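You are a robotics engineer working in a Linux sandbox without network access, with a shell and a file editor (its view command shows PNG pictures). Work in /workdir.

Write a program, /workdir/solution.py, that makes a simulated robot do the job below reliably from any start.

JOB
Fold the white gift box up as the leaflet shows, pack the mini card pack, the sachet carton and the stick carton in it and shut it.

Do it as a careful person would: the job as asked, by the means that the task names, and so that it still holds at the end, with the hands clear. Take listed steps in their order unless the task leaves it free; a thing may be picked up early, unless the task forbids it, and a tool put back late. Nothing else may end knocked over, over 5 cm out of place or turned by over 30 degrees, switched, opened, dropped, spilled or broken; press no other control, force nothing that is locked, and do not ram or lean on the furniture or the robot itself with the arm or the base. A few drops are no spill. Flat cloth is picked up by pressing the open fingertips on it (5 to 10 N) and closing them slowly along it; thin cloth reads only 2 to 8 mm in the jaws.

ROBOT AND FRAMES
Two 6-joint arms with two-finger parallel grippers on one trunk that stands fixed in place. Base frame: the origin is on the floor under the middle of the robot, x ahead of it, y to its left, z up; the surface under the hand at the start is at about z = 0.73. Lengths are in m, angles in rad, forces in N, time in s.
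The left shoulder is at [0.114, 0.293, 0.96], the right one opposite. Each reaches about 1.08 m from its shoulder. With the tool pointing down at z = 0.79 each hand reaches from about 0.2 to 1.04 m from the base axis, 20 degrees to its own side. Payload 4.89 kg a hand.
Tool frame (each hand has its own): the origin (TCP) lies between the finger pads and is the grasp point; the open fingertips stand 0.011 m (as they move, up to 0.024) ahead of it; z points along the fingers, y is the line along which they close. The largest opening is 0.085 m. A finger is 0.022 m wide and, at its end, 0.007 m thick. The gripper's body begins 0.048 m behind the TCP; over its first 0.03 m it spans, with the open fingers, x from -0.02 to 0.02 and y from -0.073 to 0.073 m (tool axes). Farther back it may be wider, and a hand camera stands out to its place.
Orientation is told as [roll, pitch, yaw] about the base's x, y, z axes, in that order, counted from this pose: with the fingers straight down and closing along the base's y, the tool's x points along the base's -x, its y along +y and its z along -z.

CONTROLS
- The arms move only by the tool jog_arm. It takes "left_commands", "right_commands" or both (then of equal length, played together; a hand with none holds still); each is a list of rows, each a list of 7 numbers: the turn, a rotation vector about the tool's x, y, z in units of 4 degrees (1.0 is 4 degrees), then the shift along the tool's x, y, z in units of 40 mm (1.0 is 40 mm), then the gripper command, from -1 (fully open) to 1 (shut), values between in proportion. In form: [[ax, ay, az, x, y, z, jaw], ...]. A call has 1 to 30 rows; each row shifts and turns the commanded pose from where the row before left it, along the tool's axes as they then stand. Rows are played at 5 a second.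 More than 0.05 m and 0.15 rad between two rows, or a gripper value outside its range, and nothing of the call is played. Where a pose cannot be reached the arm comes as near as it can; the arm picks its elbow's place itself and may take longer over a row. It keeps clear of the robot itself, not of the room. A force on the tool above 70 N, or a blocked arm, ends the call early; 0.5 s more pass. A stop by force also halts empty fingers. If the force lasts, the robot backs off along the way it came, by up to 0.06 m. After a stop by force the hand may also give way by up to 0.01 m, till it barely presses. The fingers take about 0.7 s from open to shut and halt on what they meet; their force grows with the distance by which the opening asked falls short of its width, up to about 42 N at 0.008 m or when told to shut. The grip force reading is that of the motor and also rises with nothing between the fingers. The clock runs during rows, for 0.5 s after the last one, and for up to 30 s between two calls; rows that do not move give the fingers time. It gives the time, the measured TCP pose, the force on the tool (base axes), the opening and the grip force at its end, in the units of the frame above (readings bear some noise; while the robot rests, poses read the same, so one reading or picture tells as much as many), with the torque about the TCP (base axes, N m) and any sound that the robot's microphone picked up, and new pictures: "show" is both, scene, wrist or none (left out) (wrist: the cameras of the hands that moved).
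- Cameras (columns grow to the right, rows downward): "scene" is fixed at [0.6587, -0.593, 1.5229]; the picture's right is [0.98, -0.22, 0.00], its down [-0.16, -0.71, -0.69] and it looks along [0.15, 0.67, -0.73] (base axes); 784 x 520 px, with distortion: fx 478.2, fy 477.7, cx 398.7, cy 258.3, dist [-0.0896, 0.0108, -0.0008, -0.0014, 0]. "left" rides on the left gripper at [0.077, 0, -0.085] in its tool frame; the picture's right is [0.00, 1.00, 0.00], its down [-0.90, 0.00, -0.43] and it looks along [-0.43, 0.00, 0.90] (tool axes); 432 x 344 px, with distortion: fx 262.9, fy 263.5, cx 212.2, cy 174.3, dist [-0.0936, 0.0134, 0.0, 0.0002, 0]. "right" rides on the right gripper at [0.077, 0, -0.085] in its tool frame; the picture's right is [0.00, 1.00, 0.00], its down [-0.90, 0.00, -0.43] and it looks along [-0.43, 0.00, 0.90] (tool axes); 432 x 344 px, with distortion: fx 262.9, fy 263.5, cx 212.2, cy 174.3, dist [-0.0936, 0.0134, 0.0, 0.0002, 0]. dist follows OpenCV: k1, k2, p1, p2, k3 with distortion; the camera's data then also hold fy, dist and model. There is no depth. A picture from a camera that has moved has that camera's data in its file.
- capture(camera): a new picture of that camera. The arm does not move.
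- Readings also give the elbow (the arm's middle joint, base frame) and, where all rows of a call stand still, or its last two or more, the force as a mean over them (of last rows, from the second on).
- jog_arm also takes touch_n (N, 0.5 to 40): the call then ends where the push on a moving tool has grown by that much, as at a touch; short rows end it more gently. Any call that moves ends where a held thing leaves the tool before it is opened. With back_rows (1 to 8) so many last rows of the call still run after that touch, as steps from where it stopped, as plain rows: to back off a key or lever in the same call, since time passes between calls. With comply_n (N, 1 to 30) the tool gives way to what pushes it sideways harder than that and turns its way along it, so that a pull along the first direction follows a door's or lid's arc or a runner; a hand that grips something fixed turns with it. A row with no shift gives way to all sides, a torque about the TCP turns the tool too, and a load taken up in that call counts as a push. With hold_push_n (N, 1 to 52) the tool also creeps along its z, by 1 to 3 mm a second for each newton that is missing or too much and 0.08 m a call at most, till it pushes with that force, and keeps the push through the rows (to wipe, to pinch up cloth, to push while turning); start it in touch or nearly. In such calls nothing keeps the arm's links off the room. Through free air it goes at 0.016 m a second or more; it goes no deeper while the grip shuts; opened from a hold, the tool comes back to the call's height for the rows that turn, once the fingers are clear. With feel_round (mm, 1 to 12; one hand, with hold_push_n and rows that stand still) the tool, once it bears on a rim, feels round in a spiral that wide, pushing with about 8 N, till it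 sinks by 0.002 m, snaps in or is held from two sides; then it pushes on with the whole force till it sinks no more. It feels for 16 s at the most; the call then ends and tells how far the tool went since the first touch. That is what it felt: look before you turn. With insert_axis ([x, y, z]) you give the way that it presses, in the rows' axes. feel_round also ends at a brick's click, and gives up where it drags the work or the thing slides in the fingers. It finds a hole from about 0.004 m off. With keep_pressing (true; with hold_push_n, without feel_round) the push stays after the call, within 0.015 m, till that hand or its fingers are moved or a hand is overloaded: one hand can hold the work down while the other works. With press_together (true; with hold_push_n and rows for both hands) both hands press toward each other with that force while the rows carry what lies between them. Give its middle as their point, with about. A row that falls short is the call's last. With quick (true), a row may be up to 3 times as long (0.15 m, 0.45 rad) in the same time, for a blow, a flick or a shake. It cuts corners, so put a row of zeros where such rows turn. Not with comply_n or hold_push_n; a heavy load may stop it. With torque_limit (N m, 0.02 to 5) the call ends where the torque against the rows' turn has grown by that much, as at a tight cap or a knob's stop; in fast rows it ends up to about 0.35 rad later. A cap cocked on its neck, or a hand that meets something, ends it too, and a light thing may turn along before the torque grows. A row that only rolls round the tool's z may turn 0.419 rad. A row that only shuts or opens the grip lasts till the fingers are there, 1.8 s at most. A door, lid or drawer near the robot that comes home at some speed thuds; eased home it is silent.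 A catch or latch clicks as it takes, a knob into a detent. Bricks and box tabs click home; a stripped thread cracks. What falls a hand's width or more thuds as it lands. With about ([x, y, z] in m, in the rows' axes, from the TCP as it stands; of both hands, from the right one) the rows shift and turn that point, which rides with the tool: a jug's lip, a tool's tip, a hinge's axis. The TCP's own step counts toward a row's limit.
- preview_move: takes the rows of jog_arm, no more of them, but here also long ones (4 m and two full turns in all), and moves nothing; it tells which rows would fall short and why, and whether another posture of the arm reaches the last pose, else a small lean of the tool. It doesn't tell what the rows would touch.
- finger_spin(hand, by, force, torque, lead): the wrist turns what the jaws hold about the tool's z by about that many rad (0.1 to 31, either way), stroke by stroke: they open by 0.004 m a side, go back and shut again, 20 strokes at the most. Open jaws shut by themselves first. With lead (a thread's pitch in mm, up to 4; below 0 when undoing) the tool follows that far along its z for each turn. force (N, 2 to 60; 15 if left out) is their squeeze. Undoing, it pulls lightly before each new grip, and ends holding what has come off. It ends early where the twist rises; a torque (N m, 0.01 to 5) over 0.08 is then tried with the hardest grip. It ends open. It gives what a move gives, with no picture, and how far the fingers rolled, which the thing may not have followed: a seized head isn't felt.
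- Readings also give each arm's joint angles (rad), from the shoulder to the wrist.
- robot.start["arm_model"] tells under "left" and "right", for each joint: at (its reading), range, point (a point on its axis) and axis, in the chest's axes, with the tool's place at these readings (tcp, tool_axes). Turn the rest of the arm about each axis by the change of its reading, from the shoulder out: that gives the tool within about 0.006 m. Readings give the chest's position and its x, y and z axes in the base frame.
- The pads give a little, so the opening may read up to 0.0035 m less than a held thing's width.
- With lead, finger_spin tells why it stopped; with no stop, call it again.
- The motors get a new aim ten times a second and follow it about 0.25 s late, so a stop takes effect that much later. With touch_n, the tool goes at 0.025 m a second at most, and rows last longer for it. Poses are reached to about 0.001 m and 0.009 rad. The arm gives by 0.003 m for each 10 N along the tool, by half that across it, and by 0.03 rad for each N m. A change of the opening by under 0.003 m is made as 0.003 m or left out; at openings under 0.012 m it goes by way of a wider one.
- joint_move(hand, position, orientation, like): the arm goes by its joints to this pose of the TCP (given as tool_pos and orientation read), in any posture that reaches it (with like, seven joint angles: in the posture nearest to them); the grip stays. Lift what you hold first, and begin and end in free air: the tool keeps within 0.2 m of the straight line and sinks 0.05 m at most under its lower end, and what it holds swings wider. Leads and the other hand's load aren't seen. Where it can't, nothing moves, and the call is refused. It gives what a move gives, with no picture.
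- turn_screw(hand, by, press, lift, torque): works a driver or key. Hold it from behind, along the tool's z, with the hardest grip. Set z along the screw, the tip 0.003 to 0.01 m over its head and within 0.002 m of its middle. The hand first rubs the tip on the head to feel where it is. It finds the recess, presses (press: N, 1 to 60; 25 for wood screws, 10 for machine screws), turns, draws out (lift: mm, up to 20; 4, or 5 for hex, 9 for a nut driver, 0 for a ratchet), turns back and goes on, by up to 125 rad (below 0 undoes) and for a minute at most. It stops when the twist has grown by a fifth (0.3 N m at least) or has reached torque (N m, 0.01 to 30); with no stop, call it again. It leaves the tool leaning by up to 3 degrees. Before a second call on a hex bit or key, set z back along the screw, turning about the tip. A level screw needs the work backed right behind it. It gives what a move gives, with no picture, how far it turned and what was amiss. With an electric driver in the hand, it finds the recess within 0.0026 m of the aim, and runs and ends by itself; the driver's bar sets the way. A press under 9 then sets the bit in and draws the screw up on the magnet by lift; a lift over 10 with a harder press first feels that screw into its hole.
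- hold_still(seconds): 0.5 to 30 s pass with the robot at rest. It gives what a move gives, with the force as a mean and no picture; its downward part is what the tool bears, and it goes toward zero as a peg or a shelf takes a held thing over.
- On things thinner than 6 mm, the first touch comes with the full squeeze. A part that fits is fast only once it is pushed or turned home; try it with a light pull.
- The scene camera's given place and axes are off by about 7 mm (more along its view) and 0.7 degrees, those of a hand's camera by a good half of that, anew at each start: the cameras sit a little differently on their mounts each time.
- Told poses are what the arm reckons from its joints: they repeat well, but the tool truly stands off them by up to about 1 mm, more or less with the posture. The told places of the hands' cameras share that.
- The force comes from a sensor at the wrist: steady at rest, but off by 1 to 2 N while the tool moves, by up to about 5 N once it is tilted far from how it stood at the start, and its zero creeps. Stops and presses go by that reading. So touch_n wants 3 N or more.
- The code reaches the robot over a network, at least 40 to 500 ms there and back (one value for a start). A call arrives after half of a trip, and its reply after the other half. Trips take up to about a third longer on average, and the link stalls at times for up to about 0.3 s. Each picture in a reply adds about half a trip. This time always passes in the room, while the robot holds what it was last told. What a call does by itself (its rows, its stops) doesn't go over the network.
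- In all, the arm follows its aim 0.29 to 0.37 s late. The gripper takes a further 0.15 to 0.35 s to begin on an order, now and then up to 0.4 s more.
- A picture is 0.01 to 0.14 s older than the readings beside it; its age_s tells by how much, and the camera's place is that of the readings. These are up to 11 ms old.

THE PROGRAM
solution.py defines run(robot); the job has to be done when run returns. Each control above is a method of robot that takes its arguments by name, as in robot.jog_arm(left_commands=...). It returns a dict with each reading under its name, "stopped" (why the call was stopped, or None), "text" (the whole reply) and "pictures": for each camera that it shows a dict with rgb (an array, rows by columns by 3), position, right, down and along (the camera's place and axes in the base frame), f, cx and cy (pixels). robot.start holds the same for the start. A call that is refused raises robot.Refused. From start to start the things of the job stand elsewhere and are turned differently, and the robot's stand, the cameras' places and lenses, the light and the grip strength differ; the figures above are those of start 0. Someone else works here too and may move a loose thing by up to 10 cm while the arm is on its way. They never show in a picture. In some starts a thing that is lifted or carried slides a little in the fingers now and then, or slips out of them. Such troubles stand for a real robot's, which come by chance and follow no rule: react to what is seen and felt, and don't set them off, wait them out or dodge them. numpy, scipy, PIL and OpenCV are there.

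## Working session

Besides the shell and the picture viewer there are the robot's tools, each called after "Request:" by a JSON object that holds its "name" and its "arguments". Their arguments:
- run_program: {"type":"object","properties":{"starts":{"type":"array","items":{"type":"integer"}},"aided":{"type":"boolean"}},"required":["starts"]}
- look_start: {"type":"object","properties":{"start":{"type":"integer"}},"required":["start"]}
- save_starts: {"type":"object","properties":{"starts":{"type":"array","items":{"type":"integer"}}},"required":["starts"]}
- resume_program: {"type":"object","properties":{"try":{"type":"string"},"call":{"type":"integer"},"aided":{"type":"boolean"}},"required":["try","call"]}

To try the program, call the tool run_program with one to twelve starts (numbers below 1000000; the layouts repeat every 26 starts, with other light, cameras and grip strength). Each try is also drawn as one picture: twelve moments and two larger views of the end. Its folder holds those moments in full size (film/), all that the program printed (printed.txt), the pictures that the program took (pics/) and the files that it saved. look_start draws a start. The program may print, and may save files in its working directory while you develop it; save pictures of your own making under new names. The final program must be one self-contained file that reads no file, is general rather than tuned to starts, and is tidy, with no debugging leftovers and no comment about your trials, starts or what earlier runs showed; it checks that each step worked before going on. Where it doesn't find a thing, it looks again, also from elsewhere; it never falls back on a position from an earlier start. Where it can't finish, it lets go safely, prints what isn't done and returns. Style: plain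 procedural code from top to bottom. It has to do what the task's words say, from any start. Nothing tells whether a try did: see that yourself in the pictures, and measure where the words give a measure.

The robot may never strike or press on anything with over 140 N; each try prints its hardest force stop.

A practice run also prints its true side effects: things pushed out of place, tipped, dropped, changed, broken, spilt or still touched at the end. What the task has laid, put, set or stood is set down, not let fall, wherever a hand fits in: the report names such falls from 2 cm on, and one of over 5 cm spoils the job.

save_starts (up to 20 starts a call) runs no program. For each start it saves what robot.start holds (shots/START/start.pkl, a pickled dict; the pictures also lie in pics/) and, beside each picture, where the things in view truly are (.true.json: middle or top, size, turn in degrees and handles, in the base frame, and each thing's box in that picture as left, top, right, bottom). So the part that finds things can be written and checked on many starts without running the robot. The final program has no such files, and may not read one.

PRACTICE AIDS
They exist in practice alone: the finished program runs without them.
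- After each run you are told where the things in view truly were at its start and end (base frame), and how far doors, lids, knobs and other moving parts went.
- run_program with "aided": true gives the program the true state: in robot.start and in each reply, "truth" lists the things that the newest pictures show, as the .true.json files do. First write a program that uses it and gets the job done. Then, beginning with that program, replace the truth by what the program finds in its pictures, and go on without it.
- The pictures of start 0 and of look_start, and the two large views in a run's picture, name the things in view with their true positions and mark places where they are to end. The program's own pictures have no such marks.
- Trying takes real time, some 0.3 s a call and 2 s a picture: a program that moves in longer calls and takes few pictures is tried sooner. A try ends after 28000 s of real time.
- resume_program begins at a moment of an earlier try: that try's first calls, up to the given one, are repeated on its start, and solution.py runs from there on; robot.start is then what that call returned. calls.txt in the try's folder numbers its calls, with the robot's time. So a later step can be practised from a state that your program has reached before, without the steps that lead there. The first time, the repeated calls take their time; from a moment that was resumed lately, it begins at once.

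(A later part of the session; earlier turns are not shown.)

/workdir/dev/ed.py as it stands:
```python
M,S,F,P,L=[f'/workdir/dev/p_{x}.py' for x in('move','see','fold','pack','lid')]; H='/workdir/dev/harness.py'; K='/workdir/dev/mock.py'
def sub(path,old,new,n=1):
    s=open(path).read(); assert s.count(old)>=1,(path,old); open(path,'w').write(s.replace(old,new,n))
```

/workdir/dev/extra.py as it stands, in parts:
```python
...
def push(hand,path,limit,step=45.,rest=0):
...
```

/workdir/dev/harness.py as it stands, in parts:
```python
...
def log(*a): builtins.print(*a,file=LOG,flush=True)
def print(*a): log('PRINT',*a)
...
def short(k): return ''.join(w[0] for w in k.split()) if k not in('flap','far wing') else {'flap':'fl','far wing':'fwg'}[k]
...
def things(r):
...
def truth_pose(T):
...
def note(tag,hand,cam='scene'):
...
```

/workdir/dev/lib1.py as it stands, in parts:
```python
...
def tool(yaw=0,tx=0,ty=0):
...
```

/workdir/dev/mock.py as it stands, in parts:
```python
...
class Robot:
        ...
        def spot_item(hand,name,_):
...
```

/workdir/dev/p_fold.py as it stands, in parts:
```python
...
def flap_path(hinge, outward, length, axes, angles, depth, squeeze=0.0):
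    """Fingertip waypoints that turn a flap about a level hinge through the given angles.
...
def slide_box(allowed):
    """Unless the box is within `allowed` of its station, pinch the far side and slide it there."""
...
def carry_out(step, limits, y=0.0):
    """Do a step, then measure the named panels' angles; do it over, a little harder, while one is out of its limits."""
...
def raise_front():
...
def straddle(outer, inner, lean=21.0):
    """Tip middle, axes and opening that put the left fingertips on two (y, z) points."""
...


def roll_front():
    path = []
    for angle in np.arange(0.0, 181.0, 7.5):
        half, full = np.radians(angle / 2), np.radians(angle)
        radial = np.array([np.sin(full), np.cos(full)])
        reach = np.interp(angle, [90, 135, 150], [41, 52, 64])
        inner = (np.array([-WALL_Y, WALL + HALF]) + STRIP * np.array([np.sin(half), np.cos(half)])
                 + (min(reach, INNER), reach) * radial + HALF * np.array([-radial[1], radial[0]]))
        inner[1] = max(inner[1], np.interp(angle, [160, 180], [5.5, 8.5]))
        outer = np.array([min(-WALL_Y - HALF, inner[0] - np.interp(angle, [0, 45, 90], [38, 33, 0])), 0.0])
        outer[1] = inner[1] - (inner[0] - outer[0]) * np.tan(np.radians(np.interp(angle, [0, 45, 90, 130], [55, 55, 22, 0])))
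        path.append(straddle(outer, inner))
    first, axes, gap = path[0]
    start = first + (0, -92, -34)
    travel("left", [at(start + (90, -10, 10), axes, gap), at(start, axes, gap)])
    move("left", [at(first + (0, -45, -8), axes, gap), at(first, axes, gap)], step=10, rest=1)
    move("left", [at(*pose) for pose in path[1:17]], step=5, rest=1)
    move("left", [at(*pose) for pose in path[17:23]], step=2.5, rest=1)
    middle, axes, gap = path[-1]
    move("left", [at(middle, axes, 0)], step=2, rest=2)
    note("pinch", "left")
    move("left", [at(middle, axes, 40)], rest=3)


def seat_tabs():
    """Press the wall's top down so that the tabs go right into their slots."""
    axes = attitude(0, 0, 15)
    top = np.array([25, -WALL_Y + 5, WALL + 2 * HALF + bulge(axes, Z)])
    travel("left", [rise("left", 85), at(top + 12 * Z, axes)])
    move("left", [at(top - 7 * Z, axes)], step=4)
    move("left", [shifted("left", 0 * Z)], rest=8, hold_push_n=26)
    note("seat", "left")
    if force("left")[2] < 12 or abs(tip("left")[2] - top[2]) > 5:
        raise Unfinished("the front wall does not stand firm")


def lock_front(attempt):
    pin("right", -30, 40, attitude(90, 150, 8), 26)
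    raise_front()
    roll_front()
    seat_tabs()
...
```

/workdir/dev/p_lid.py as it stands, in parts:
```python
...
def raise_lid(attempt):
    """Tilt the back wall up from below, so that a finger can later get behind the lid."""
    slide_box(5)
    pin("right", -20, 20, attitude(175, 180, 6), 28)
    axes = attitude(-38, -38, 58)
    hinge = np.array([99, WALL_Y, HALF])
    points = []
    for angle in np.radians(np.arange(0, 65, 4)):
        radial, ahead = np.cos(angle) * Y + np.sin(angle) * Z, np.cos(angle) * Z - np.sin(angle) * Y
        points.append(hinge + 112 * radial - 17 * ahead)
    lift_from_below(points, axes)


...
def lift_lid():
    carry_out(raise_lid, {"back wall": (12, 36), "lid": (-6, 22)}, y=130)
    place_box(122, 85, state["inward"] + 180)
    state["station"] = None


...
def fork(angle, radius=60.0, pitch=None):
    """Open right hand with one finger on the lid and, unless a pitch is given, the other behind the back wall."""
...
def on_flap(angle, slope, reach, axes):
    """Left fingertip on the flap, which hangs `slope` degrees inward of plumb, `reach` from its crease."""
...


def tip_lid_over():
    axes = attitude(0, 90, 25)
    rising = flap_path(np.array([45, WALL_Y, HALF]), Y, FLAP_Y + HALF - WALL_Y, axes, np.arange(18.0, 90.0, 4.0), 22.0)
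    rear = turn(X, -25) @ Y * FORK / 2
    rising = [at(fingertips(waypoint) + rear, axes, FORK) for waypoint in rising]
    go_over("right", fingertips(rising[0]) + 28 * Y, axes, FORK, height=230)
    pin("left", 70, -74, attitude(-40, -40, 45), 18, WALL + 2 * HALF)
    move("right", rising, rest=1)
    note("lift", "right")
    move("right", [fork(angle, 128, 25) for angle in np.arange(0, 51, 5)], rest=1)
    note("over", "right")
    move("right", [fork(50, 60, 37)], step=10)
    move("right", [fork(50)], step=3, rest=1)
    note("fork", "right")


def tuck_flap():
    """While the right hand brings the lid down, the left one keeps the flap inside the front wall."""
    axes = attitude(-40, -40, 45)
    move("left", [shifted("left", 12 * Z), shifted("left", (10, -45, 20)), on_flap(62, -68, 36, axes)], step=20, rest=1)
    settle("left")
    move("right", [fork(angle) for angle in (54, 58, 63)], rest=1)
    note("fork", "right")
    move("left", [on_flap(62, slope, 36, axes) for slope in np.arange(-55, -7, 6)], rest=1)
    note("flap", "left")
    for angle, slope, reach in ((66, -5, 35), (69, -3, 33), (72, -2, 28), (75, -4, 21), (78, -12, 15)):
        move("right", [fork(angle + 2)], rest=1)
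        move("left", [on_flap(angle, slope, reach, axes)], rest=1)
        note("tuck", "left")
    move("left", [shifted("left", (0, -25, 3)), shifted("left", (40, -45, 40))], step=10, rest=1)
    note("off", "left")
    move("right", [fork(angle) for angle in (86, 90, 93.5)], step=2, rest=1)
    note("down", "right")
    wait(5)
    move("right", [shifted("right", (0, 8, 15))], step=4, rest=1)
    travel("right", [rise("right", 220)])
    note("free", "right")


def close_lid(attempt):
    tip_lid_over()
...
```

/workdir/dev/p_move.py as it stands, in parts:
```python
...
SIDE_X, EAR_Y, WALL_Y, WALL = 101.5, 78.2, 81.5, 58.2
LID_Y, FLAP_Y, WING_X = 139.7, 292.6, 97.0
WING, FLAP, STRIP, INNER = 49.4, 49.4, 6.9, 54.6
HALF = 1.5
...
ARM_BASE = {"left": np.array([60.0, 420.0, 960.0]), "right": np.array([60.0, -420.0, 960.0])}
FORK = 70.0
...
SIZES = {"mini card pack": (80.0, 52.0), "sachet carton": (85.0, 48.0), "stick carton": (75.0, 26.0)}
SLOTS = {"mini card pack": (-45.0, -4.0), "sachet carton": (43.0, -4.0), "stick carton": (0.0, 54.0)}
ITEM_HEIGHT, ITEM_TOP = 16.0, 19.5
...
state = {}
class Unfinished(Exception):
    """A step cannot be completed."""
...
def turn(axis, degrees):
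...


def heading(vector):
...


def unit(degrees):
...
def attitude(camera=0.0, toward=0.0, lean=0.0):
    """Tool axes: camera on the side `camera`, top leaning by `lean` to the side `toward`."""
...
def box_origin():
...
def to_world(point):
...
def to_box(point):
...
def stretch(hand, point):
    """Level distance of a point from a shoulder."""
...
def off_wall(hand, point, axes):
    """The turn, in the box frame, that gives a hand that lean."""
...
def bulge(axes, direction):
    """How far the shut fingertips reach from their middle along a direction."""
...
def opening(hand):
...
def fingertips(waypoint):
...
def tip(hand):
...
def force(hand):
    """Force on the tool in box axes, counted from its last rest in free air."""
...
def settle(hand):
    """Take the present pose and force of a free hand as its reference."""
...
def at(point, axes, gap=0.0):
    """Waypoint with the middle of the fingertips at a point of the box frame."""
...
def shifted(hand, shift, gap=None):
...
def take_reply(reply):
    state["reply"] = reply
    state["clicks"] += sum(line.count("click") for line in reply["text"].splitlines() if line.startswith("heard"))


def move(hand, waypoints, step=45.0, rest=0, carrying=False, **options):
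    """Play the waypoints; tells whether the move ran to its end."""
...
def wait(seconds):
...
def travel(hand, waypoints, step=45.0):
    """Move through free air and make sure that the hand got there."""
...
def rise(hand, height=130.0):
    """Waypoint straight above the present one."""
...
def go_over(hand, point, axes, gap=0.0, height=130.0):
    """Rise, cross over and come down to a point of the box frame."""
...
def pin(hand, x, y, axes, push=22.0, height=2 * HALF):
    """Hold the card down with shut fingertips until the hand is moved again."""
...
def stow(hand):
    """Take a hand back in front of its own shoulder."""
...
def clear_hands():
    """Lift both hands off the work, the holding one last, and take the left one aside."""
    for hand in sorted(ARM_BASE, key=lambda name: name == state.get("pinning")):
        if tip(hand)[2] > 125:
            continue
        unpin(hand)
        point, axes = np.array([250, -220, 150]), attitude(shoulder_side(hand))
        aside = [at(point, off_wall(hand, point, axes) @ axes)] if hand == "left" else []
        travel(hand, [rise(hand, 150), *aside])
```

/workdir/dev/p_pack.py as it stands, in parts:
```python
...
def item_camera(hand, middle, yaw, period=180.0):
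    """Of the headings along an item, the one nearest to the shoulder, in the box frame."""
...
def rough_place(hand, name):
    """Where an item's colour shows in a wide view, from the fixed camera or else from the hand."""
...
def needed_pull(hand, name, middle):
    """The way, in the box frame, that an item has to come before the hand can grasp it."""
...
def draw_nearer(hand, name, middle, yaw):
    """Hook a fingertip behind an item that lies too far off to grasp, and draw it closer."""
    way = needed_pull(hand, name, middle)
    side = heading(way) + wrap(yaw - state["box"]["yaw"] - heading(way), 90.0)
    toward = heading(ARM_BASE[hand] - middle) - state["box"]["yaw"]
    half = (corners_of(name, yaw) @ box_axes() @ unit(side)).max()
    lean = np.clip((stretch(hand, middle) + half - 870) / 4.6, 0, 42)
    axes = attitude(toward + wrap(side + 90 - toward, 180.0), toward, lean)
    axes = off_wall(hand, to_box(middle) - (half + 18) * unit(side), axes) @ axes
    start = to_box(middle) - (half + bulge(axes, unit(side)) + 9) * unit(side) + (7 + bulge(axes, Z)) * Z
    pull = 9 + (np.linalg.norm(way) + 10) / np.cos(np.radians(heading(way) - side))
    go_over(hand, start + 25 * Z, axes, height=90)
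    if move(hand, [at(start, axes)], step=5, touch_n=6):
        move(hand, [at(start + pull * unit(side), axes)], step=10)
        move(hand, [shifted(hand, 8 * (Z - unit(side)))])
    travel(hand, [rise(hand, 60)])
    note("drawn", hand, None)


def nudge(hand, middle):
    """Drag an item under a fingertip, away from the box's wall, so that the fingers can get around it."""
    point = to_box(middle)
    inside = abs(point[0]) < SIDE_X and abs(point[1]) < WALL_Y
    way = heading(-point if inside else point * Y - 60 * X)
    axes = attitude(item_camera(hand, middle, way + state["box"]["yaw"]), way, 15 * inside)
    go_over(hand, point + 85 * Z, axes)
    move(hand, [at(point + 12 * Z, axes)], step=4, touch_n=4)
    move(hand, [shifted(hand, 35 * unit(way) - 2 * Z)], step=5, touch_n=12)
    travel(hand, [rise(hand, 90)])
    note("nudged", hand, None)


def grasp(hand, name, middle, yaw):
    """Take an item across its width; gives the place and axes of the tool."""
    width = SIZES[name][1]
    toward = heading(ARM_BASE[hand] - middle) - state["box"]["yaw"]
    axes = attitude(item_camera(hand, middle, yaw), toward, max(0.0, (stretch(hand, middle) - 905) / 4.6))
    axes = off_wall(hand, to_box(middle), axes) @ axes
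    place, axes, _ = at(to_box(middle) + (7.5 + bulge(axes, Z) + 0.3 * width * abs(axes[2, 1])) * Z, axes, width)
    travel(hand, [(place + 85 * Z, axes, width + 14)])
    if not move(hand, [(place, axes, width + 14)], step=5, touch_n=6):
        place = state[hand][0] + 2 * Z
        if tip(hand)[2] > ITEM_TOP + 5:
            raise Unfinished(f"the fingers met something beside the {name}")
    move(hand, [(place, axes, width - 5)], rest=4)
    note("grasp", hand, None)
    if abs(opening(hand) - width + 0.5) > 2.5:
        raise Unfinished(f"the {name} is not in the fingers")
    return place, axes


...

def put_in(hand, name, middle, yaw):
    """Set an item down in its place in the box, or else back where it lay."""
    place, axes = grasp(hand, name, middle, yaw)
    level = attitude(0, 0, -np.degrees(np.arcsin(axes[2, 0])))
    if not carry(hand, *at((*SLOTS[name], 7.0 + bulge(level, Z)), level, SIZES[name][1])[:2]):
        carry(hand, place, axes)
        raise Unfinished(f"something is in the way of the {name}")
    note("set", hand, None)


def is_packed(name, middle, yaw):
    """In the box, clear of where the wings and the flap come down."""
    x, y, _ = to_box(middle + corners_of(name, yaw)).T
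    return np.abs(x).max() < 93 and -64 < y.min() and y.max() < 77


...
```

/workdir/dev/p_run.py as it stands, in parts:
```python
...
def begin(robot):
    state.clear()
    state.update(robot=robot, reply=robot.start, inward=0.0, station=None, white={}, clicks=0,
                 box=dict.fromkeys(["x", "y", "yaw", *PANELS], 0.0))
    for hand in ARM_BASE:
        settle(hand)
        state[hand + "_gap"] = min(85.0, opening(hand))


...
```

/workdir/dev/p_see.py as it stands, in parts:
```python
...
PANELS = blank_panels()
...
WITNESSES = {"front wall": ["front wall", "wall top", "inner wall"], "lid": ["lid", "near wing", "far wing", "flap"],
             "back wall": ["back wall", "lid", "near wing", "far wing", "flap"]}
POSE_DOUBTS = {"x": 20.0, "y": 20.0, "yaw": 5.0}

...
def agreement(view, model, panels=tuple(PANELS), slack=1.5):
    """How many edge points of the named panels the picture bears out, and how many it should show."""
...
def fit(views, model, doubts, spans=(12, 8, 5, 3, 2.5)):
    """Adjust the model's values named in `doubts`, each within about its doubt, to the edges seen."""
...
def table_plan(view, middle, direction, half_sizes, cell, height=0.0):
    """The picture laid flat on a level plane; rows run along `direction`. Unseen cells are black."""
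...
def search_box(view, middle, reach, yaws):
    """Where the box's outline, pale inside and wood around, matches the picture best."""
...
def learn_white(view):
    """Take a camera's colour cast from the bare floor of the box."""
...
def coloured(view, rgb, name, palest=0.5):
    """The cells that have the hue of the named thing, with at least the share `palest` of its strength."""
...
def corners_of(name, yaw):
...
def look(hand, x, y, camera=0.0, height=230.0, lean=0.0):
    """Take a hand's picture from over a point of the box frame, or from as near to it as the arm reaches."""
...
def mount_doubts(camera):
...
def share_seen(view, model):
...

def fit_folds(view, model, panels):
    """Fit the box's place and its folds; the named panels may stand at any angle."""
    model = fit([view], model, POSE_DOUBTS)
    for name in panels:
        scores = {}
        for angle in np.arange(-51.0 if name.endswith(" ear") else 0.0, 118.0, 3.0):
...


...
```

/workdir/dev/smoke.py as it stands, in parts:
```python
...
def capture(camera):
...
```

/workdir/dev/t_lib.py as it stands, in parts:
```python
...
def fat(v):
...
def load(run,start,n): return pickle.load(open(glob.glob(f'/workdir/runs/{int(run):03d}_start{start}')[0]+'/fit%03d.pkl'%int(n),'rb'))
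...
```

```bash
cd /workdir; rm dev/extra.py; python - <<'E'
exec(open('/workdir/dev/ed.py').read())
s=open(F).read()
a=s.index('def roll_front'); 
s=s[:a]+'''def roll_front():
    """One finger stands the front wall up while the other rolls the inner wall over the ears."""
    path = []
    for angle in np.arange(0.0, 166.0, 7.5):
        half, full = np.radians(angle / 2), np.radians(angle)
        radial = np.array([np.sin(full), np.cos(full)])
        reach = np.interp(angle, [90, 135, 150], [41, 52, 64])
        inner = (np.array([-WALL_Y, WALL + HALF]) + STRIP * np.array([np.sin(half), np.cos(half)])
                 + (min(reach, INNER), reach) * radial + HALF * np.array([-radial[1], radial[0]]))
        inner[1] = max(inner[1], np.interp(angle, [160, 180], [5.5, 8.5]))
        outer = np.array([min(-WALL_Y - HALF, inner[0] - np.interp(angle, [0, 45, 90], [38, 33, 0])), 0.0])
        outer[1] = inner[1] - (inner[0] - outer[0]) * np.tan(np.radians(np.interp(angle, [0, 45, 90, 130], [55, 55, 22, 0])))
        path.append(straddle(outer, inner))
    first, axes, gap = path[0]
    start = first + (0, -92, -34)
    travel("left", [at(start + (90, -10, 10), axes, gap), at(start, axes, gap)])
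    move("left", [at(first + (0, -45, -8), axes, gap), at(first, axes, gap)], step=10, rest=1)
    move("left", [at(*pose) for pose in path[1:17]], step=5, rest=1)
    move("left", [at(*pose) for pose in path[17:]], step=2.5, rest=1)


def seat_tabs():
    """Pinch the double wall at its foot, then press its top down till both tabs have clicked into their slots."""
    foot, pinching, _ = straddle((-WALL_Y - HALF, 8.5), (-WALL_Y + STRIP + HALF, 8.5))
    pressing = attitude(0, 0, 15)
    top = np.array([25, -WALL_Y + 5, WALL + 2 * HALF + bulge(pressing, Z)])
    for attempt in range(3):
        if attempt:
            travel("left", [rise("left", 85), at(foot + 70 * Z, pinching, 60)])
            push("left", [at(foot, pinching, 60)], 15, step=5)
        move("left", [at(foot, pinching, 0)], step=2, rest=8)
        for _ in range(4):
            if opening("left") < STRIP + 2 * HALF + 0.5:
                break
            wait(1.5)
        note("pinch", "left")
        move("left", [at(foot, pinching, 40)], rest=3)
        travel("left", [rise("left", 85), at(top + 12 * Z, pressing)])
        move("left", [at(top - 7 * Z, pressing)], step=4)
        move("left", [shifted("left", 0 * Z)], rest=8, hold_push_n=26 + 4 * attempt)
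        note("seat", "left")
        if state["clicks"] >= 2:
            return
        if abs(tip("left")[2] - top[2]) > 8:
            break
    raise Unfinished("the tabs did not click into their slots")


def lock_front(attempt):
    pin("right", -30, 40, attitude(90, 150, 8), 26)
    state["clicks"] = 0
    if state["box"]["front wall"] < 30:
        raise_front()
    roll_front()
    seat_tabs()


def fold_front():
    carry_out(lock_front, {"front wall": (85, 95)})
'''
open(F,'w').write(s)
E
grep -n "wall top\|inner wall" dev/p_*.py
```

```text
dev/p_fold.py:250:    """One finger stands the front wall up while the other rolls the inner wall over the ears."""
dev/p_see.py:11:        "wall top": ("front wall", across((-98.5, -LID_Y), (-98.5, -LID_Y - STRIP))),
dev/p_see.py:12:        "inner wall": ("wall top", across((-98.5, -LID_Y - STRIP), (-95.5, -201.6))),
dev/p_see.py:29:WITNESSES = {"front wall": ["front wall", "wall top", "inner wall"], "lid": ["lid", "near wing", "far wing", "flap"],
dev/p_see.py:440:    folds = {name: 4.0 for name in PANELS if abs(model[name]) > 3 and name not in ("wall top", "inner wall")}
```

```bash
cd /workdir; python - <<'E'
exec(open('/workdir/dev/ed.py').read())
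sub(M,'''    state["clicks"] += sum(line.count("click") for line in reply["text"].splitlines() if line.startswith("heard"))''',
'''    state["clicked"] |= bool(re.search(r"heard:.*click", reply["text"]))''')
sub('/workdir/dev/p_run.py','clicks=0','clicked=False')
sub(M,'if tip(hand)[2] > 125:','if tip(hand)[2] > 140:')
sub(F,'if state["clicks"] >= 2:\n            return\n        if abs(tip("left")[2] - top[2]) > 8:\n            break\n    raise Unfinished("the tabs did not click into their slots")\n',
 'if state["clicked"] or abs(tip("left")[2] - top[2]) > 8:\n            return\n')
sub(F,'till both tabs have clicked','till the tabs click')
sub(F,'state["clicks"] = 0','state["clicked"] = False')
sub(F,'''    carry_out(lock_front, {"front wall": (85, 95)})
''','''    carry_out(lock_front, {"front wall": (85, 95), "wall top": (82, 90), "inner wall": (90, 98)})
    if not state["clicked"]:
        raise Unfinished("the tabs did not click into their slots")
''')
sub(F,'''    for attempt in range(3):
        if state["station"]:
            slide_box(10)
        before = {name: state["box"][name] for name in limits}
        try:
            step(attempt)
            state["box"].update({name: sum(limit) / 2 for name, limit in limits.items()})
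        except Unfinished as trouble:
            print("Trouble:", trouble)
            state["box"].update(before)
        clear_hands()
        locate(*limits, y=y)
''','''    folded = {name: sum(limit) / 2 for name, limit in limits.items()}
    sprung = {name: 0.6 * angle for name, angle in folded.items()}
    for attempt in range(3):
        if state["station"]:
            slide_box(10)
        try:
            step(attempt)
        except Unfinished as trouble:
            print("Trouble:", trouble)
        clear_hands()
        locate(*limits, y=y, guesses=(folded, sprung, {}))
''')
# seeing
sub(S,'''WITNESSES = {"front wall": ["front wall", "wall top", "inner wall"], "lid"''','''WITNESSES = {"near side": ["near side", "near front ear", "near back ear"],
             "far side": ["far side", "far front ear", "far back ear"],
             "front wall": ["front wall", "wall top", "inner wall"], "lid"''')
sub(S,'''POSE_DOUBTS =''','''UNMEASURED = ("wall top", "inner wall")
POSE_DOUBTS =''')
s=open(S).read(); a=s.index('def fit_folds')
s=s[:a]+'''def merit(view, model, panels=tuple(PANELS), slack=1.5):
    found, expected = agreement(view, model, panels, slack)
    return 1.5 * found - 0.5 * expected


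def fit_folds(view, model, panels):
    """Fit the box's place and its folds; the named panels may stand at any angle."""
    model = fit([view], model, POSE_DOUBTS)
    for name in (name for name in panels if name not in UNMEASURED):
        scores = {angle: merit(view, {**model, name: angle}, WITNESSES.get(name, [name]), 2.0) - 0.02 * abs(angle - model[name])
                  for angle in np.arange(-51.0 if name.endswith(" ear") else 0.0, 118.0, 3.0)}
        model = fit([view], {**model, name: max(scores, key=scores.get)}, {name: 4.0}, (3, 2.5))
    folds = {name: 4.0 for name in PANELS if abs(model[name]) > 3 and name not in UNMEASURED}
    return fit([view], model, {**POSE_DOUBTS, **folds}, (6, 4, 3, 2.5))


def best_fit(view, panels, guesses):
    """Fit the box from each guess at its folds; the first guess is the likeliest."""
    models = [fit_folds(view, {**state["box"], **guess}, panels) for guess in guesses]
    model = max(models, key=lambda one: merit(view, one) + 8 * (one is models[0]))
    if share_seen(view, model) > 0.65:
        return model
    found = search_box(view, box_origin(), 160, state["box"]["yaw"] + np.arange(-45, 46, 3))
    models = [model] + [fit_folds(view, {**found, **guess}, panels) for guess in guesses]
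    return max(models, key=lambda one: share_seen(view, one))


def locate(*panels, y=60.0, hand="right", guesses=({},)):
    """Measure where the box is and how its panels stand, from elsewhere too if need be."""
    for x, side, camera in ((-45, 0, 0), (-10, -40, 60), (-20, 30, -40)):
        view = look(hand, x, y + side, camera, 250, 15)
        model = best_fit(view, panels, guesses)
        note("fit", None, (view, panels, model))
        if share_seen(view, model) > 0.55:
            state["box"] = model
            return
    raise Unfinished("the box was not found again")
'''
open(S,'w').write(s)
E
cat > dev/t_all.py <<'E'
"t_all run [start]: refit every saved fit with named panels; earlier panels from truth; prints only mismatches"
exec(open('/workdir/dev/t_lib.py').read())
if len(sys.argv)>3: exec(sys.argv[3])
AIM={'far side':90,'near side':90,'flap':78,'far wing':96,'near wing':96,'front wall':90,'wall top':86,'inner wall':94}
n=0
for d in sorted(glob.glob(f'/workdir/runs/{int(sys.argv[1]):03d}_start'+(sys.argv[2] if len(sys.argv)>2 else '*'))):
    out=[]; prev=None
    for f in sorted(glob.glob(d+'/fit*.pkl')):
        a=pickle.load(open(f,'rb'))
        if a[0]!='fit': continue
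        _,v,panels,b,m=a; v=fat(v); T=v['T']; before=prev; prev=m
        if not panels or before is None: continue
        if panels==('front wall',): panels=('front wall','wall top','inner wall')
        if panels==('back wall','lid'): aim={'back wall':90,'lid':91} if T.get('back wall',{'now':90})['now']>40 else {'back wall':24,'lid':8}
        elif len(panels)==3 and panels[0].endswith('side'): aim={panels[0]:90,panels[1]:-20,panels[2]:-20}
        else: aim={k:AIM.get(k,92) for k in panels}
        if len(panels)==5: aim['near side']=80
        state['box']={**b,**{k:before[k] for k in panels}}
        m=best_fit(v,panels,(aim,{k:.6*x for k,x in aim.items()},{})); p=truth_pose(T); n+=1
        e=np.linalg.norm((m['x'],m['y'],730)-p[0]) if p else 0
        bad=' '.join('%s:%.0f/%.0f'%(short(k),m[k],T[k]['now']) for k in panels if 'now' in T.get(k,{}) and abs(T[k]['now']-m[k])>(8 if k in UNMEASURED else 2.5))
        if bad or e>2.5 or share_seen(v,m)<.72: out.append(f"{int(f[-7:-4])}:{share_seen(v,m):.2f},{e:.1f} {bad}".strip())
    print(d[-11:],' | '.join(out),flush=True)
print(n)
E
(python dev/t_all.py 51 > /tmp/a51 &  python dev/t_all.py 47 > /tmp/a47; wait); cat /tmp/a51 /tmp/a47
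```

```text
051_start30 13:0.96,0.5 bw:7/12 l:4/-3 | 14:0.96,0.3 bw:14/20 l:6/-1
051_start36 14:0.93,0.9 bw:16/20 l:4/-0 | 41:0.97,5.4 bw:92/88 l:87/93
051_start43 14:0.92,1.4 bw:15/20 l:5/-1 | 62:0.98,3.7 bw:92/88 l:86/91
051_start46 15:0.91,0.6 bw:18/23 l:4/-0 | 38:0.98,2.5
051_start49 14:0.91,1.7 bw:15/20 l:4/-1 | 38:0.90,5.3 bw:95/88 l:85/93
051_start51 9:0.87,0.6 wt:86/70 iw:94/108 | 12:0.71,0.7 | 13:0.65,1.5 | 14:0.71,0.2 bw:18/22 l:5/-0 | 38:0.70,4.0 bw:95/50 l:85/52 | 39:0.60,18.5 bw:9/50 l:120/65 | 40:0.52,52.7 l:46/65 | 41:0.47,16.8 bw:69/50 l:109/65
051_start53 15:0.96,1.5 bw:17/22 l:6/-0
051_start66 4:0.92,1.4 ffe:5/0 fbe:4/0 | 15:0.92,0.7 bw:4/8 l:4/-3 | 16:0.93,0.2 bw:14/19 l:6/-1 | 40:0.97,5.5 bw:92/88 l:88/93
86
047_start27 
047_start28 6:0.77,0.7 nbe:-4/-16 | 14:0.96,1.1 bw:15/20 l:5/-0
047_start29 13:0.91,0.6 bw:15/20 l:5/-1 | 38:0.93,5.6 bw:93/88 l:88/94
047_start31 6:0.80,0.6 nbe:-3/-18
047_start32 12:0.72,1.1 | 13:0.91,2.0 bw:17/22 l:5/-0 | 37:0.97,4.5 bw:93/88 l:86/92
047_start34 14:0.94,0.4 bw:18/22 l:5/-0 | 38:0.96,3.2 bw:91/88 l:89/93
047_start35 8:0.93,0.9 iw:94/86 | 13:0.96,1.4 bw:15/20 l:5/-0
047_start40 14:0.92,1.5 bw:15/20 l:5/-0
73
```

```bash
cd /workdir; python - <<'E'
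exec(open('/workdir/dev/ed.py').read())
s=open(L).read()
s=s.replace('''{"back wall": (12, 36), "lid": (-6, 22)}''','''{"back wall": (15, 33)}''')
a=s.index('def tip_lid_over')
s=s[:a]+'''def tip_lid_over():
    axes = attitude(0, 90, 25)
    rising = flap_path(np.array([45, WALL_Y, HALF]), Y, FLAP_Y + HALF - WALL_Y, axes, np.arange(18.0, 90.0, 4.0), 22.0)
    rear = turn(X, -25) @ Y * FORK / 2
    rising = [at(fingertips(waypoint) + rear, axes, FORK) for waypoint in rising]
    go_over("right", fingertips(rising[0]) + 28 * Y, axes, FORK, height=230)
    pin("left", 70, -74, attitude(-40, -40, 45), 18, WALL + 2 * HALF)
    push("right", rising, 25, rest=1)
    note("lift", "right")
    push("right", [fork(angle, 128, 25) for angle in np.arange(0, 51, 5)], 25, rest=1)
    note("over", "right")
    push("right", [fork(50, 60, 37)], 25, step=10)
    push("right", [fork(50)], 25, step=3, rest=1)
    note("fork", "right")


def tuck_flap():
    """While the right hand brings the lid down, the left one keeps the flap inside the front wall."""
    axes = attitude(-40, -40, 45)
    move("left", [shifted("left", 12 * Z), shifted("left", (10, -45, 20)), on_flap(62, -68, 36, axes)], step=20, rest=1)
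    settle("left")
    push("right", [fork(angle) for angle in (54, 58, 63)], 25, rest=1)
    note("fork", "right")
    push("left", [on_flap(62, slope, 36, axes) for slope in np.arange(-55, -7, 6)], 25, rest=1)
    note("flap", "left")
    for angle, slope, reach in ((66, -5, 35), (69, -3, 33), (72, -2, 28), (75, -4, 21), (78, -12, 15)):
        push("right", [fork(angle + 2)], 20, rest=1)
        push("left", [on_flap(angle, slope, reach, axes)], 20, rest=1)
        note("tuck", "left")
    move("left", [shifted("left", (0, -25, 3)), shifted("left", (40, -45, 40))], step=10, rest=1)
    note("off", "left")
    move("right", [fork(angle) for angle in (86, 90, 93.5)], step=2, rest=1, touch_n=35)
    note("down", "right")
    wait(5)


def is_shut():
    """Whether the lid lies level on the box and hides what is in it."""
    view = look("right", -45, 0, 0, 250, 15)
    model = fit_folds(view, {**state["box"], "back wall": 89.0, "lid": 92.0}, ["lid"])
    rgb, _ = table_plan(view, box_origin(), state["box"]["yaw"], (90, 70), 2.0, ITEM_TOP)
    showing = sum(coloured(view, rgb, name).sum() for name in SIZES)
    note("fit", None, (view, ("back wall", "lid"), model))
    note("showing", None, [showing])
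    return model["back wall"] + model["lid"] > 176 and share_seen(view, model) > 0.7 and showing < 100


def shut_box():
    for _ in range(3):
        try:
            tip_lid_over()
            tuck_flap()
        except Unfinished as trouble:
            print("Trouble:", trouble)
        move("right", [shifted("right", (0, 8, 15))], step=4, rest=1)
        travel("right", [rise("right", 220)])
        note("free", "right")
        clear_hands()
        if is_shut():
            return
        locate(y=-40, guesses=[{"back wall": 52.0, "lid": 54.0}])
    raise Unfinished("the lid does not stay shut")
'''
open(L,'w').write(s)

s=open(P).read()
s=s.replace('''    go_over(hand, start + 25 * Z, axes, height=90)
    if move(hand, [at(start, axes)], step=5, touch_n=6):
        move(hand, [at(start + pull * unit(side), axes)], step=10)
        move(hand, [shifted(hand, 8 * (Z - unit(side)))])
''','''    go_over(hand, start + 25 * Z, axes, height=90)
    move(hand, [at(start, axes)], step=5, touch_n=6)
    move(hand, [shifted(hand, pull * unit(side))], step=10, touch_n=15)
    move(hand, [shifted(hand, 8 * (Z - unit(side)))])
''')
a=s.index('def nudge'); b=s.index('def grasp')
s=s[:a]+'''def in_box(middle):
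    return bool(np.all(np.abs(to_box(middle)[:2]) < (SIDE_X, WALL_Y)))


def nudge(hand, middle):
    """Drag an item under a fingertip toward open ground, so that the fingers can get around it."""
    point = to_box(middle)
    way = heading(-point if in_box(middle) else (-60, -230, 0) - point)
    axes = attitude(item_camera(hand, middle, way + state["box"]["yaw"]), way, 15 * in_box(middle))
    axes = off_wall(hand, point, axes) @ axes
    go_over(hand, point + 85 * Z, axes)
    move(hand, [at(point + 12 * Z, axes)], step=4, touch_n=4)
    move(hand, [shifted(hand, 35 * unit(way) - 2 * Z)], step=5, touch_n=12)
    travel(hand, [rise(hand, 90)])
    note("nudged", hand, None)


'''+s[b:]
s=s.replace('''    """Take an item across its width; gives the place and axes of the tool."""''','''    """Take an item across its width; tells whether it is in the fingers."""''')
s=s.replace('''        if tip(hand)[2] > ITEM_TOP + 5:
            raise Unfinished(f"the fingers met something beside the {name}")
''','''        if tip(hand)[2] > ITEM_TOP + 5:
            return False
''')
s=s.replace('''    if abs(opening(hand) - width + 0.5) > 2.5:
        raise Unfinished(f"the {name} is not in the fingers")
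    return place, axes
''','''    return abs(opening(hand) - width + 0.5) < 2.5
''')
s=s.replace('''def put_in(hand, name, middle, yaw):
    """Set an item down in its place in the box, or else back where it lay."""
    place, axes = grasp(hand, name, middle, yaw)
''','''def put_in(hand, name):
    """Set the held item down in its place in the box, or else back where it lay."""
    place, axes = state[hand]
''')
a=s.index('def is_packed')
s=s[:a]+'''def is_packed(name, middle, yaw, slack):
    """Within `slack` of its place in the box, and clear of where the wings and the flap come down."""
    x, y, _ = to_box(middle + corners_of(name, yaw)).T
    astray = max(np.abs(x - SLOTS[name][0]).max() - SIZES[name][0] / 2, np.abs(y - SLOTS[name][1]).max() - SIZES[name][1] / 2)
    return astray < slack and np.abs(x).max() < 93 and -64 < y.min() and y.max() < 77


def pack_items(hand, places):
    """Those that must first be drawn nearer come last; one that cannot be grasped waits till the others have gone."""
    waiting = sorted(SIZES, key=lambda name: np.linalg.norm(needed_pull(hand, name, places[name])))
    misses = dict.fromkeys(SIZES, 0)
    for _ in range(32):
        name = waiting[0]
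        locate(y=20, hand=hand)
        middle, yaw = spot_item(hand, name, places[name])
        if is_packed(name, middle, yaw, 9 if misses[name] < 4 else 200):
            waiting.pop(0)
            if not waiting:
                return
            continue
        try:
            if needed_pull(hand, name, middle).any():
                draw_nearer(hand, name, middle, yaw)
            elif misses[name] % 3 == 2:
                misses[name] += 1
                nudge(hand, middle)
            elif grasp(hand, name, middle, yaw):
                put_in(hand, name)
            else:
                misses[name] += 1
                if not in_box(middle):
                    waiting.append(waiting.pop(0))
                raise Unfinished(f"the {name} is not in the fingers")
        except Unfinished as trouble:
            print("Trouble:", trouble)
        places[name] = to_world(tip(hand) * (1, 1, 0))
        move(hand, [shifted(hand, 0 * Z, SIZES[name][1] + 8)], rest=3)
    raise Unfinished("not packed: " + ", ".join(waiting))


def pack():
    places = {name: rough_place("right", name) for name in SIZES}
    hand = min(ARM_BASE, key=lambda name: stretch(name, places["mini card pack"]) + stretch(name, box_origin()))
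    stow("left" if hand == "right" else "right")
    if hand == "left":
        views = [look(hand, 0, 20, camera, height) for camera, height in ((0, 230), (-70, 150))]
        state["box"] = fit(views, state["box"], mount_doubts(hand))
        learn_white(views[0])
        note("survey", None, views)
    pack_items(hand, places)
    if hand == "left":
        stow(hand)
'''
open(P,'w').write(s)
E
cat > dev/extra.py <<'E'
def show(tag,cam='right',hand='left'):
    r=state['robot'].capture(camera=cam); T={**things(r),**things(state['robot'].capture(camera='scene'))}; p=truth_pose(T)
    log(tag,tip(hand).round(1),'F',force(hand).round(),' '.join(short(k)+':%.0f'%v['now'] for k,v in T.items() if k in('back wall','lid','near wing','near back ear','far back ear')),p and to_box(p[0]).round(1))
def lift_from_below(points, axes):
    go_over("left", points[0] + (48, 0, -8), axes, height=90)
    log(move("left", [at(points[0] - 8 * Z, axes)], step=5, touch_n=8)); show('in')
    for i in range(0,len(points),2): move("left", [at(point, axes) for point in points[i:i+2]]); show('up')
    move("left", [at(point, axes) for point in points[:3:-2]] + [at(points[4] + 50 * X, axes)]); show('back')
def probe(): raise_lid(0)
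E
dev/mk probe 51 fold_lid_panels s=66; python dev/smoke.py
```

```text
resume 051_start66 ['194', '610.0', 's', 'hold_still']
smoke ok {'inward': 0, 'edge': 569, 'left end': 594}
```

Request:
{"name": "resume_program", "arguments": {"try": "051_start66", "call": 194, "aided": true}}

```text
start 66: the program ran to its end; ended at 650 s after 38 calls; force stops 1, the hardest at 70 N; side effects: gift box is still touched; picture: runs/059_start66/film.png
truly, at the start (base frame, m): white gift box middle [0.734, 0.149, 0.731], turned -169.0 degrees; mini card pack middle [0.688, 0.512, 0.742], turned -163.0 degrees; white gift box inside top [0.735, 0.148, 0.733], turned -169.0 degrees; sachet carton middle [0.711, 0.435, 0.742], turned -164.0 degrees; stick carton middle [0.669, 0.576, 0.742], turned -162.0 degrees; gift tray middle [0.692, 0.5, 0.736], turned -163.0 degrees; white gift box right side middle [0.606, 0.124, 0.731], turned to 0.0 degrees (shut 90.0, open 0.0); white gift box right back ear middle [0.628, 0.018, 0.731], turned to 0.0 degrees (shut 90.0, open 0.0); white gift box right front ear middle [0.585, 0.229, 0.731], turned to -0.0 degrees (shut 90.0, open 0.0); white gift box right lid wing middle [0.66, -0.089, 0.731], turned to 0.0 degrees (shut 90.0, open 0.0); white gift box inner wall middle [0.7, 0.321, 0.731], turned to -0.0 degrees (shut 90.0, open 0.0); white gift box wall top middle [0.706, 0.29, 0.731], turned to -0.0 degrees (shut 90.0, open 0.0); white gift box back wall middle [0.756, 0.041, 0.731], turned to -0.0 degrees (shut 90.0, open 0.0); white gift box front wall middle [0.713, 0.258, 0.731], turned to -0.0 degrees (shut 90.0, open 0.0); white gift box lid middle [0.777, -0.063, 0.731], turned to 0.0 degrees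 (shut 90.0, open 0.0)
truly, at the end (base frame, m): white gift box middle [0.631, -0.009, 0.731], turned -180.0 degrees; mini card pack middle [0.688, 0.512, 0.742], turned -163.0 degrees; white gift box inside top [0.631, -0.011, 0.733], turned -180.0 degrees; sachet carton middle [0.711, 0.435, 0.742], turned -164.0 degrees; stick carton middle [0.669, 0.576, 0.742], turned -162.0 degrees; white gift box left back ear middle [0.703, -0.088, 0.76], turned to 88.7 degrees (shut 90.0, open 0.0); white gift box left side middle [0.733, -0.009, 0.761], turned to 90.7 degrees (shut 90.0, open 0.0); white gift box right lid wing middle [0.537, -0.229, 0.754], turned to 96.1 degrees (shut 90.0, open 0.0); white gift box back wall middle [0.632, -0.12, 0.732], turned to 0.6 degrees (shut 90.0, open 0.0); white gift box inner wall middle [0.631, 0.066, 0.761], turned to 87.4 degrees (shut 90.0, open 0.0); white gift box front wall middle [0.631, 0.073, 0.761], turned to 89.5 degrees (shut 90.0, open 0.0); white gift box wall top middle [0.631, 0.07, 0.789], turned to 91.9 degrees (shut 90.0, open 0.0); white gift box right back ear middle [0.559, -0.087, 0.761], turned to 90.5 degrees (shut 90.0, open 0.0); white gift box right side middle [0.53, -0.009, 0.761], turned to 89.4 degrees (shut 90.0, open 0.0); white gift box right front ear middle [0.559, 0.07, 0.761], turned to 89.6 degrees (shut 90.0, open 0.0); white gift box lid middle [0.632, -0.225, 0.732], turned to -0.6 degrees (shut 90.0, open 0.0)
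truly, parts that move: white gift box right side turns from 90 (shut) to 0 (open) degrees: 0 at the start, 0 to 149.2 on the way, 89.4 at the end; white gift box right back ear turns from 90 (shut) to 0 (open) degrees: 0 at the start, -37 to 155.7 on the way, 90.5 at the end; white gift box right front ear turns from 90 (shut) to 0 (open) degrees: -0 at the start, -37.1 to 158.5 on the way, 89.6 at the end; white gift box right lid wing turns from 90 (shut) to 0 (open) degrees: 0 at the start, 0 to 162.8 on the way, 96.1 at the end; white gift box inner wall turns from 90 (shut) to 0 (open) degrees: -0 at the start, -0 to 109.5 on the way, 87.4 at the end; white gift box wall top turns from 90 (shut) to 0 (open) degrees: -0 at the start, -0 to 96.3 on the way, 91.9 at the end; white gift box back wall turns from 90 (shut) to 0 (open) degrees: -0 at the start, -0.4 to 13.7 on the way, 0.6 at the end; white gift box front wall turns from 90 (shut) to 0 (open) degrees: -0 at the start, -0 to 90.5 on the way, 89.5 at the end
```

```bash
cd /workdir; dev/last 1 . 200 | head -26
```

```text
#### runs/059_start66
== probe t610 06:11:36 cpu1
pin r t620 [-20 20 3] e [0 0 0] F [8 2 29] w0.0 
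True
in [99.3 193.4 -23.5] F [-0 -0 0] nw:96 fbe:89 bw:0 nbe:90 l:-0 [-2.7 -0.2 0]
up [99.2 194.3 -8] F [-0 -1 -1] nw:96 fbe:89 bw:1 nbe:90 l:-0 [-3.7 0.1 0]
up [99.5 194.4 8.1] F [1 1 -2] nw:96 fbe:89 bw:7 nbe:90 l:3 [-3.7 0.1 0]
up [99.2 192.1 23.2] F [1 -1 -2] nw:96 fbe:89 bw:14 nbe:90 l:6 [-3.7 0.1 0]
up [99 188.7 39] F [0 0 -0] nw:96 fbe:89 bw:1 nbe:90 l:-1 [-3.7 0.1 0]
up [99 182 53.4] F [-0 0 -1] nw:96 fbe:89 bw:1 nbe:90 l:-1 [-3.6 0.1 0]
up [98.7 174.1 67] F [-0 -0 0] fbe:89 nw:96 bw:1 nbe:90 l:-1 [-3.6 0.1 0]
up [99 163.7 79.5] F [-0 0 -0] fbe:89 bw:1 nw:96 nbe:90 l:-1 [-3.6 0.1 0]
up [98.5 152.5 89.9] F [-0 0 -0] fbe:89 bw:1 nbe:90 nw:96 l:-1 [-3.9 0.1 0]
up [99.1 145.5 94.7] F [-0 0 -1] fbe:89 bw:1 nbe:90 nw:96 l:-1 [-3.9 0.1 0]
back [148.8 193.8 16.7] F [-0 -0 0] fbe:89 nw:96 bw:1 nbe:90 l:-1 [-3.9 0.1 0]
DONE t650 06:12:06
```

```bash
cd /workdir; python - <<'E'
exec(open('/workdir/dev/ed.py').read())
sub(L,'hinge = np.array([99, WALL_Y, HALF])','hinge = np.array([90, WALL_Y, HALF])')
E
dev/mk probe 51 fold_lid_panels s=66; python dev/smoke.py
```

```text
resume 051_start66 ['194', '610.0', 's', 'hold_still']
smoke ok {'inward': 0, 'edge': 569, 'left end': 594}
```

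Request:
{"name": "resume_program", "arguments": {"try": "051_start66", "call": 194, "aided": true}}

```text
start 66: the program ran to its end; ended at 652 s after 39 calls; force stops 0; side effects: gift box is still touched; picture: runs/060_start66/film.png
truly, at the start (base frame, m): white gift box middle [0.734, 0.149, 0.731], turned -169.0 degrees; mini card pack middle [0.688, 0.512, 0.742], turned -163.0 degrees; white gift box inside top [0.735, 0.148, 0.733], turned -169.0 degrees; sachet carton middle [0.711, 0.435, 0.742], turned -164.0 degrees; stick carton middle [0.669, 0.576, 0.742], turned -162.0 degrees; gift tray middle [0.692, 0.5, 0.736], turned -163.0 degrees; white gift box right side middle [0.606, 0.124, 0.731], turned to 0.0 degrees (shut 90.0, open 0.0); white gift box right back ear middle [0.628, 0.018, 0.731], turned to 0.0 degrees (shut 90.0, open 0.0); white gift box right front ear middle [0.585, 0.229, 0.731], turned to -0.0 degrees (shut 90.0, open 0.0); white gift box right lid wing middle [0.66, -0.089, 0.731], turned to 0.0 degrees (shut 90.0, open 0.0); white gift box inner wall middle [0.7, 0.321, 0.731], turned to -0.0 degrees (shut 90.0, open 0.0); white gift box wall top middle [0.706, 0.29, 0.731], turned to -0.0 degrees (shut 90.0, open 0.0); white gift box back wall middle [0.756, 0.041, 0.731], turned to -0.0 degrees (shut 90.0, open 0.0); white gift box front wall middle [0.713, 0.258, 0.731], turned to -0.0 degrees (shut 90.0, open 0.0); white gift box lid middle [0.777, -0.063, 0.731], turned to 0.0 degrees (shut 90.0, open 0.0)
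truly, at the end (base frame, m): white gift box middle [0.632, -0.009, 0.731], turned -179.0 degrees; mini card pack middle [0.688, 0.512, 0.742], turned -163.0 degrees; white gift box inside top [0.632, -0.011, 0.733], turned -179.0 degrees; sachet carton middle [0.711, 0.435, 0.742], turned -164.0 degrees; stick carton middle [0.669, 0.576, 0.742], turned -162.0 degrees; white gift box left back ear middle [0.705, -0.087, 0.76], turned to 88.7 degrees (shut 90.0, open 0.0); white gift box left side middle [0.733, -0.008, 0.761], turned to 90.7 degrees (shut 90.0, open 0.0); white gift box right lid wing middle [0.54, -0.211, 0.805], turned to 96.1 degrees (shut 90.0, open 0.0); white gift box back wall middle [0.633, -0.117, 0.743], turned to 22.6 degrees (shut 90.0, open 0.0); white gift box inner wall middle [0.632, 0.066, 0.761], turned to 87.4 degrees (shut 90.0, open 0.0); white gift box front wall middle [0.632, 0.073, 0.761], turned to 89.5 degrees (shut 90.0, open 0.0); white gift box wall top middle [0.632, 0.07, 0.789], turned to 91.9 degrees (shut 90.0, open 0.0); white gift box right back ear middle [0.561, -0.088, 0.761], turned to 90.5 degrees (shut 90.0, open 0.0); white gift box right side middle [0.531, -0.01, 0.761], turned to 89.4 degrees (shut 90.0, open 0.0); white gift box lid middle [0.634, -0.215, 0.783], turned to -0.4 degrees (shut 90.0, open 0.0); white gift box left lid wing middle [0.729, -0.209, 0.805], turned to 94.7 degrees (shut 90.0, open 0.0)
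truly, parts that move: white gift box right side turns from 90 (shut) to 0 (open) degrees: 0 at the start, 0 to 89.4 on the way, 89.4 at the end; white gift box right back ear turns from 90 (shut) to 0 (open) degrees: 0 at the start, 0 to 90.5 on the way, 90.5 at the end; white gift box right front ear turns from 90 (shut) to 0 (open) degrees: -0 at the start, -0 to 89.6 on the way, 89.6 at the end; white gift box right lid wing turns from 90 (shut) to 0 (open) degrees: 0 at the start, 0 to 96.1 on the way, 96.1 at the end; white gift box inner wall turns from 90 (shut) to 0 (open) degrees: -0 at the start, -0 to 87.4 on the way, 87.4 at the end; white gift box wall top turns from 90 (shut) to 0 (open) degrees: -0 at the start, -0 to 91.9 on the way, 91.9 at the end; white gift box back wall turns from 90 (shut) to 0 (open) degrees: -0 at the start, -0 to 63.1 on the way, 22.6 at the end; white gift box front wall turns from 90 (shut) to 0 (open) degrees: -0 at the start, -0 to 89.5 on the way, 89.5 at the end
```

```bash
cd /workdir; dev/last 1 . 200 | head -26
```

```text
#### runs/060_start66
== probe t610 06:12:52 cpu0
pin r t620 [-20 19 3] e [0 0 0] F [10 4 30] w0.0 
True
in [90.4 193.9 -24.1] F [-0 1 0] nw:96 fbe:89 bw:0 nbe:90 l:-0 [-3.4 -0.5 0]
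up [90.7 195 -8.7] F [-1 1 -1] nw:96 fbe:89 bw:4 nbe:90 l:1 [-3.6 -0.8 0]
up [90.5 194.7 6.8] F [1 0 -3] nw:96 fbe:89 bw:12 nbe:90 l:4 [-3.6 0.2 0]
up [91.4 193.3 22.8] F [1 0 -2] nw:96 fbe:89 bw:19 nbe:90 l:5 [-3.6 0.2 0]
up [90.6 189.4 37.4] F [2 1 -3] nw:96 fbe:89 bw:27 nbe:90 l:6 [-4.6 0.2 0]
up [91.2 182.6 52.5] F [2 1 -2] nw:96 fbe:89 bw:36 nbe:90 l:6 [-4.6 0.2 0]
up [91.3 174.7 65.9] F [3 2 -2] nw:96 fbe:89 bw:44 nbe:90 l:6 [-4.6 0.2 0]
up [91.4 165.1 78.1] F [3 2 -2] nw:96 fbe:89 bw:51 nbe:90 l:6 [-4.6 0.2 0]
up [91.3 153.3 88.8] F [2 1 -2] nw:96 fbe:89 bw:59 nbe:90 l:6 [-4.6 0.2 0]
up [91.1 146.9 94.4] F [0 2 -0] nw:96 bw:63 fbe:89 nbe:90 l:6 [-4.6 0.2 0]
back [140.4 194.7 15.3] F [-1 0 0] fbe:89 nw:96 bw:23 nbe:90 l:-0 [-4.6 0.2 0]
DONE t652 06:13:22
```

```bash
cd /workdir; rm dev/extra.py; dev/mk pack,shut_box 51 lift_lid s=30 v=0; python dev/smoke.py; cat > dev/names.py <<'E'
"undefined global names in solution.py (or given file)"
import sys,symtable,builtins
p=sys.argv[1] if len(sys.argv)>1 else '/workdir/solution.py'; s=open(p).read(); top=symtable.symtable(s,p,'exec')
defined={x.get_name() for x in top.get_symbols() if x.is_assigned() or x.is_imported() or x.is_namespace()}|set(dir(builtins)); used=set()
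def walk(t):
    for x in t.get_symbols():
        if x.is_referenced() and (x.is_global() or t is top): used.add(x.get_name())
        if t is not top and t.get_type()=='function' and x.is_local() and not x.is_referenced() and not x.is_free() and x.get_name() not in('_','.0') and not any(x.get_name() in [y.get_name() for y in c.get_symbols() if y.is_free()] for c in t.get_children()) and len(sys.argv)>1: print('unused local',t.get_name(),x.get_name())
    for c in t.get_children(): walk(c)
walk(top); print('undefined',sorted(used-defined))
if len(sys.argv)>1: print('unused',sorted(defined-used-set(dir(builtins))))
E
python dev/names.py
```

```text
resume 051_start30 ['207', '636.7', 's', 'hold_still']
smoke ok {'inward': 0, 'edge': 569, 'left end': 594}
undefined []
```

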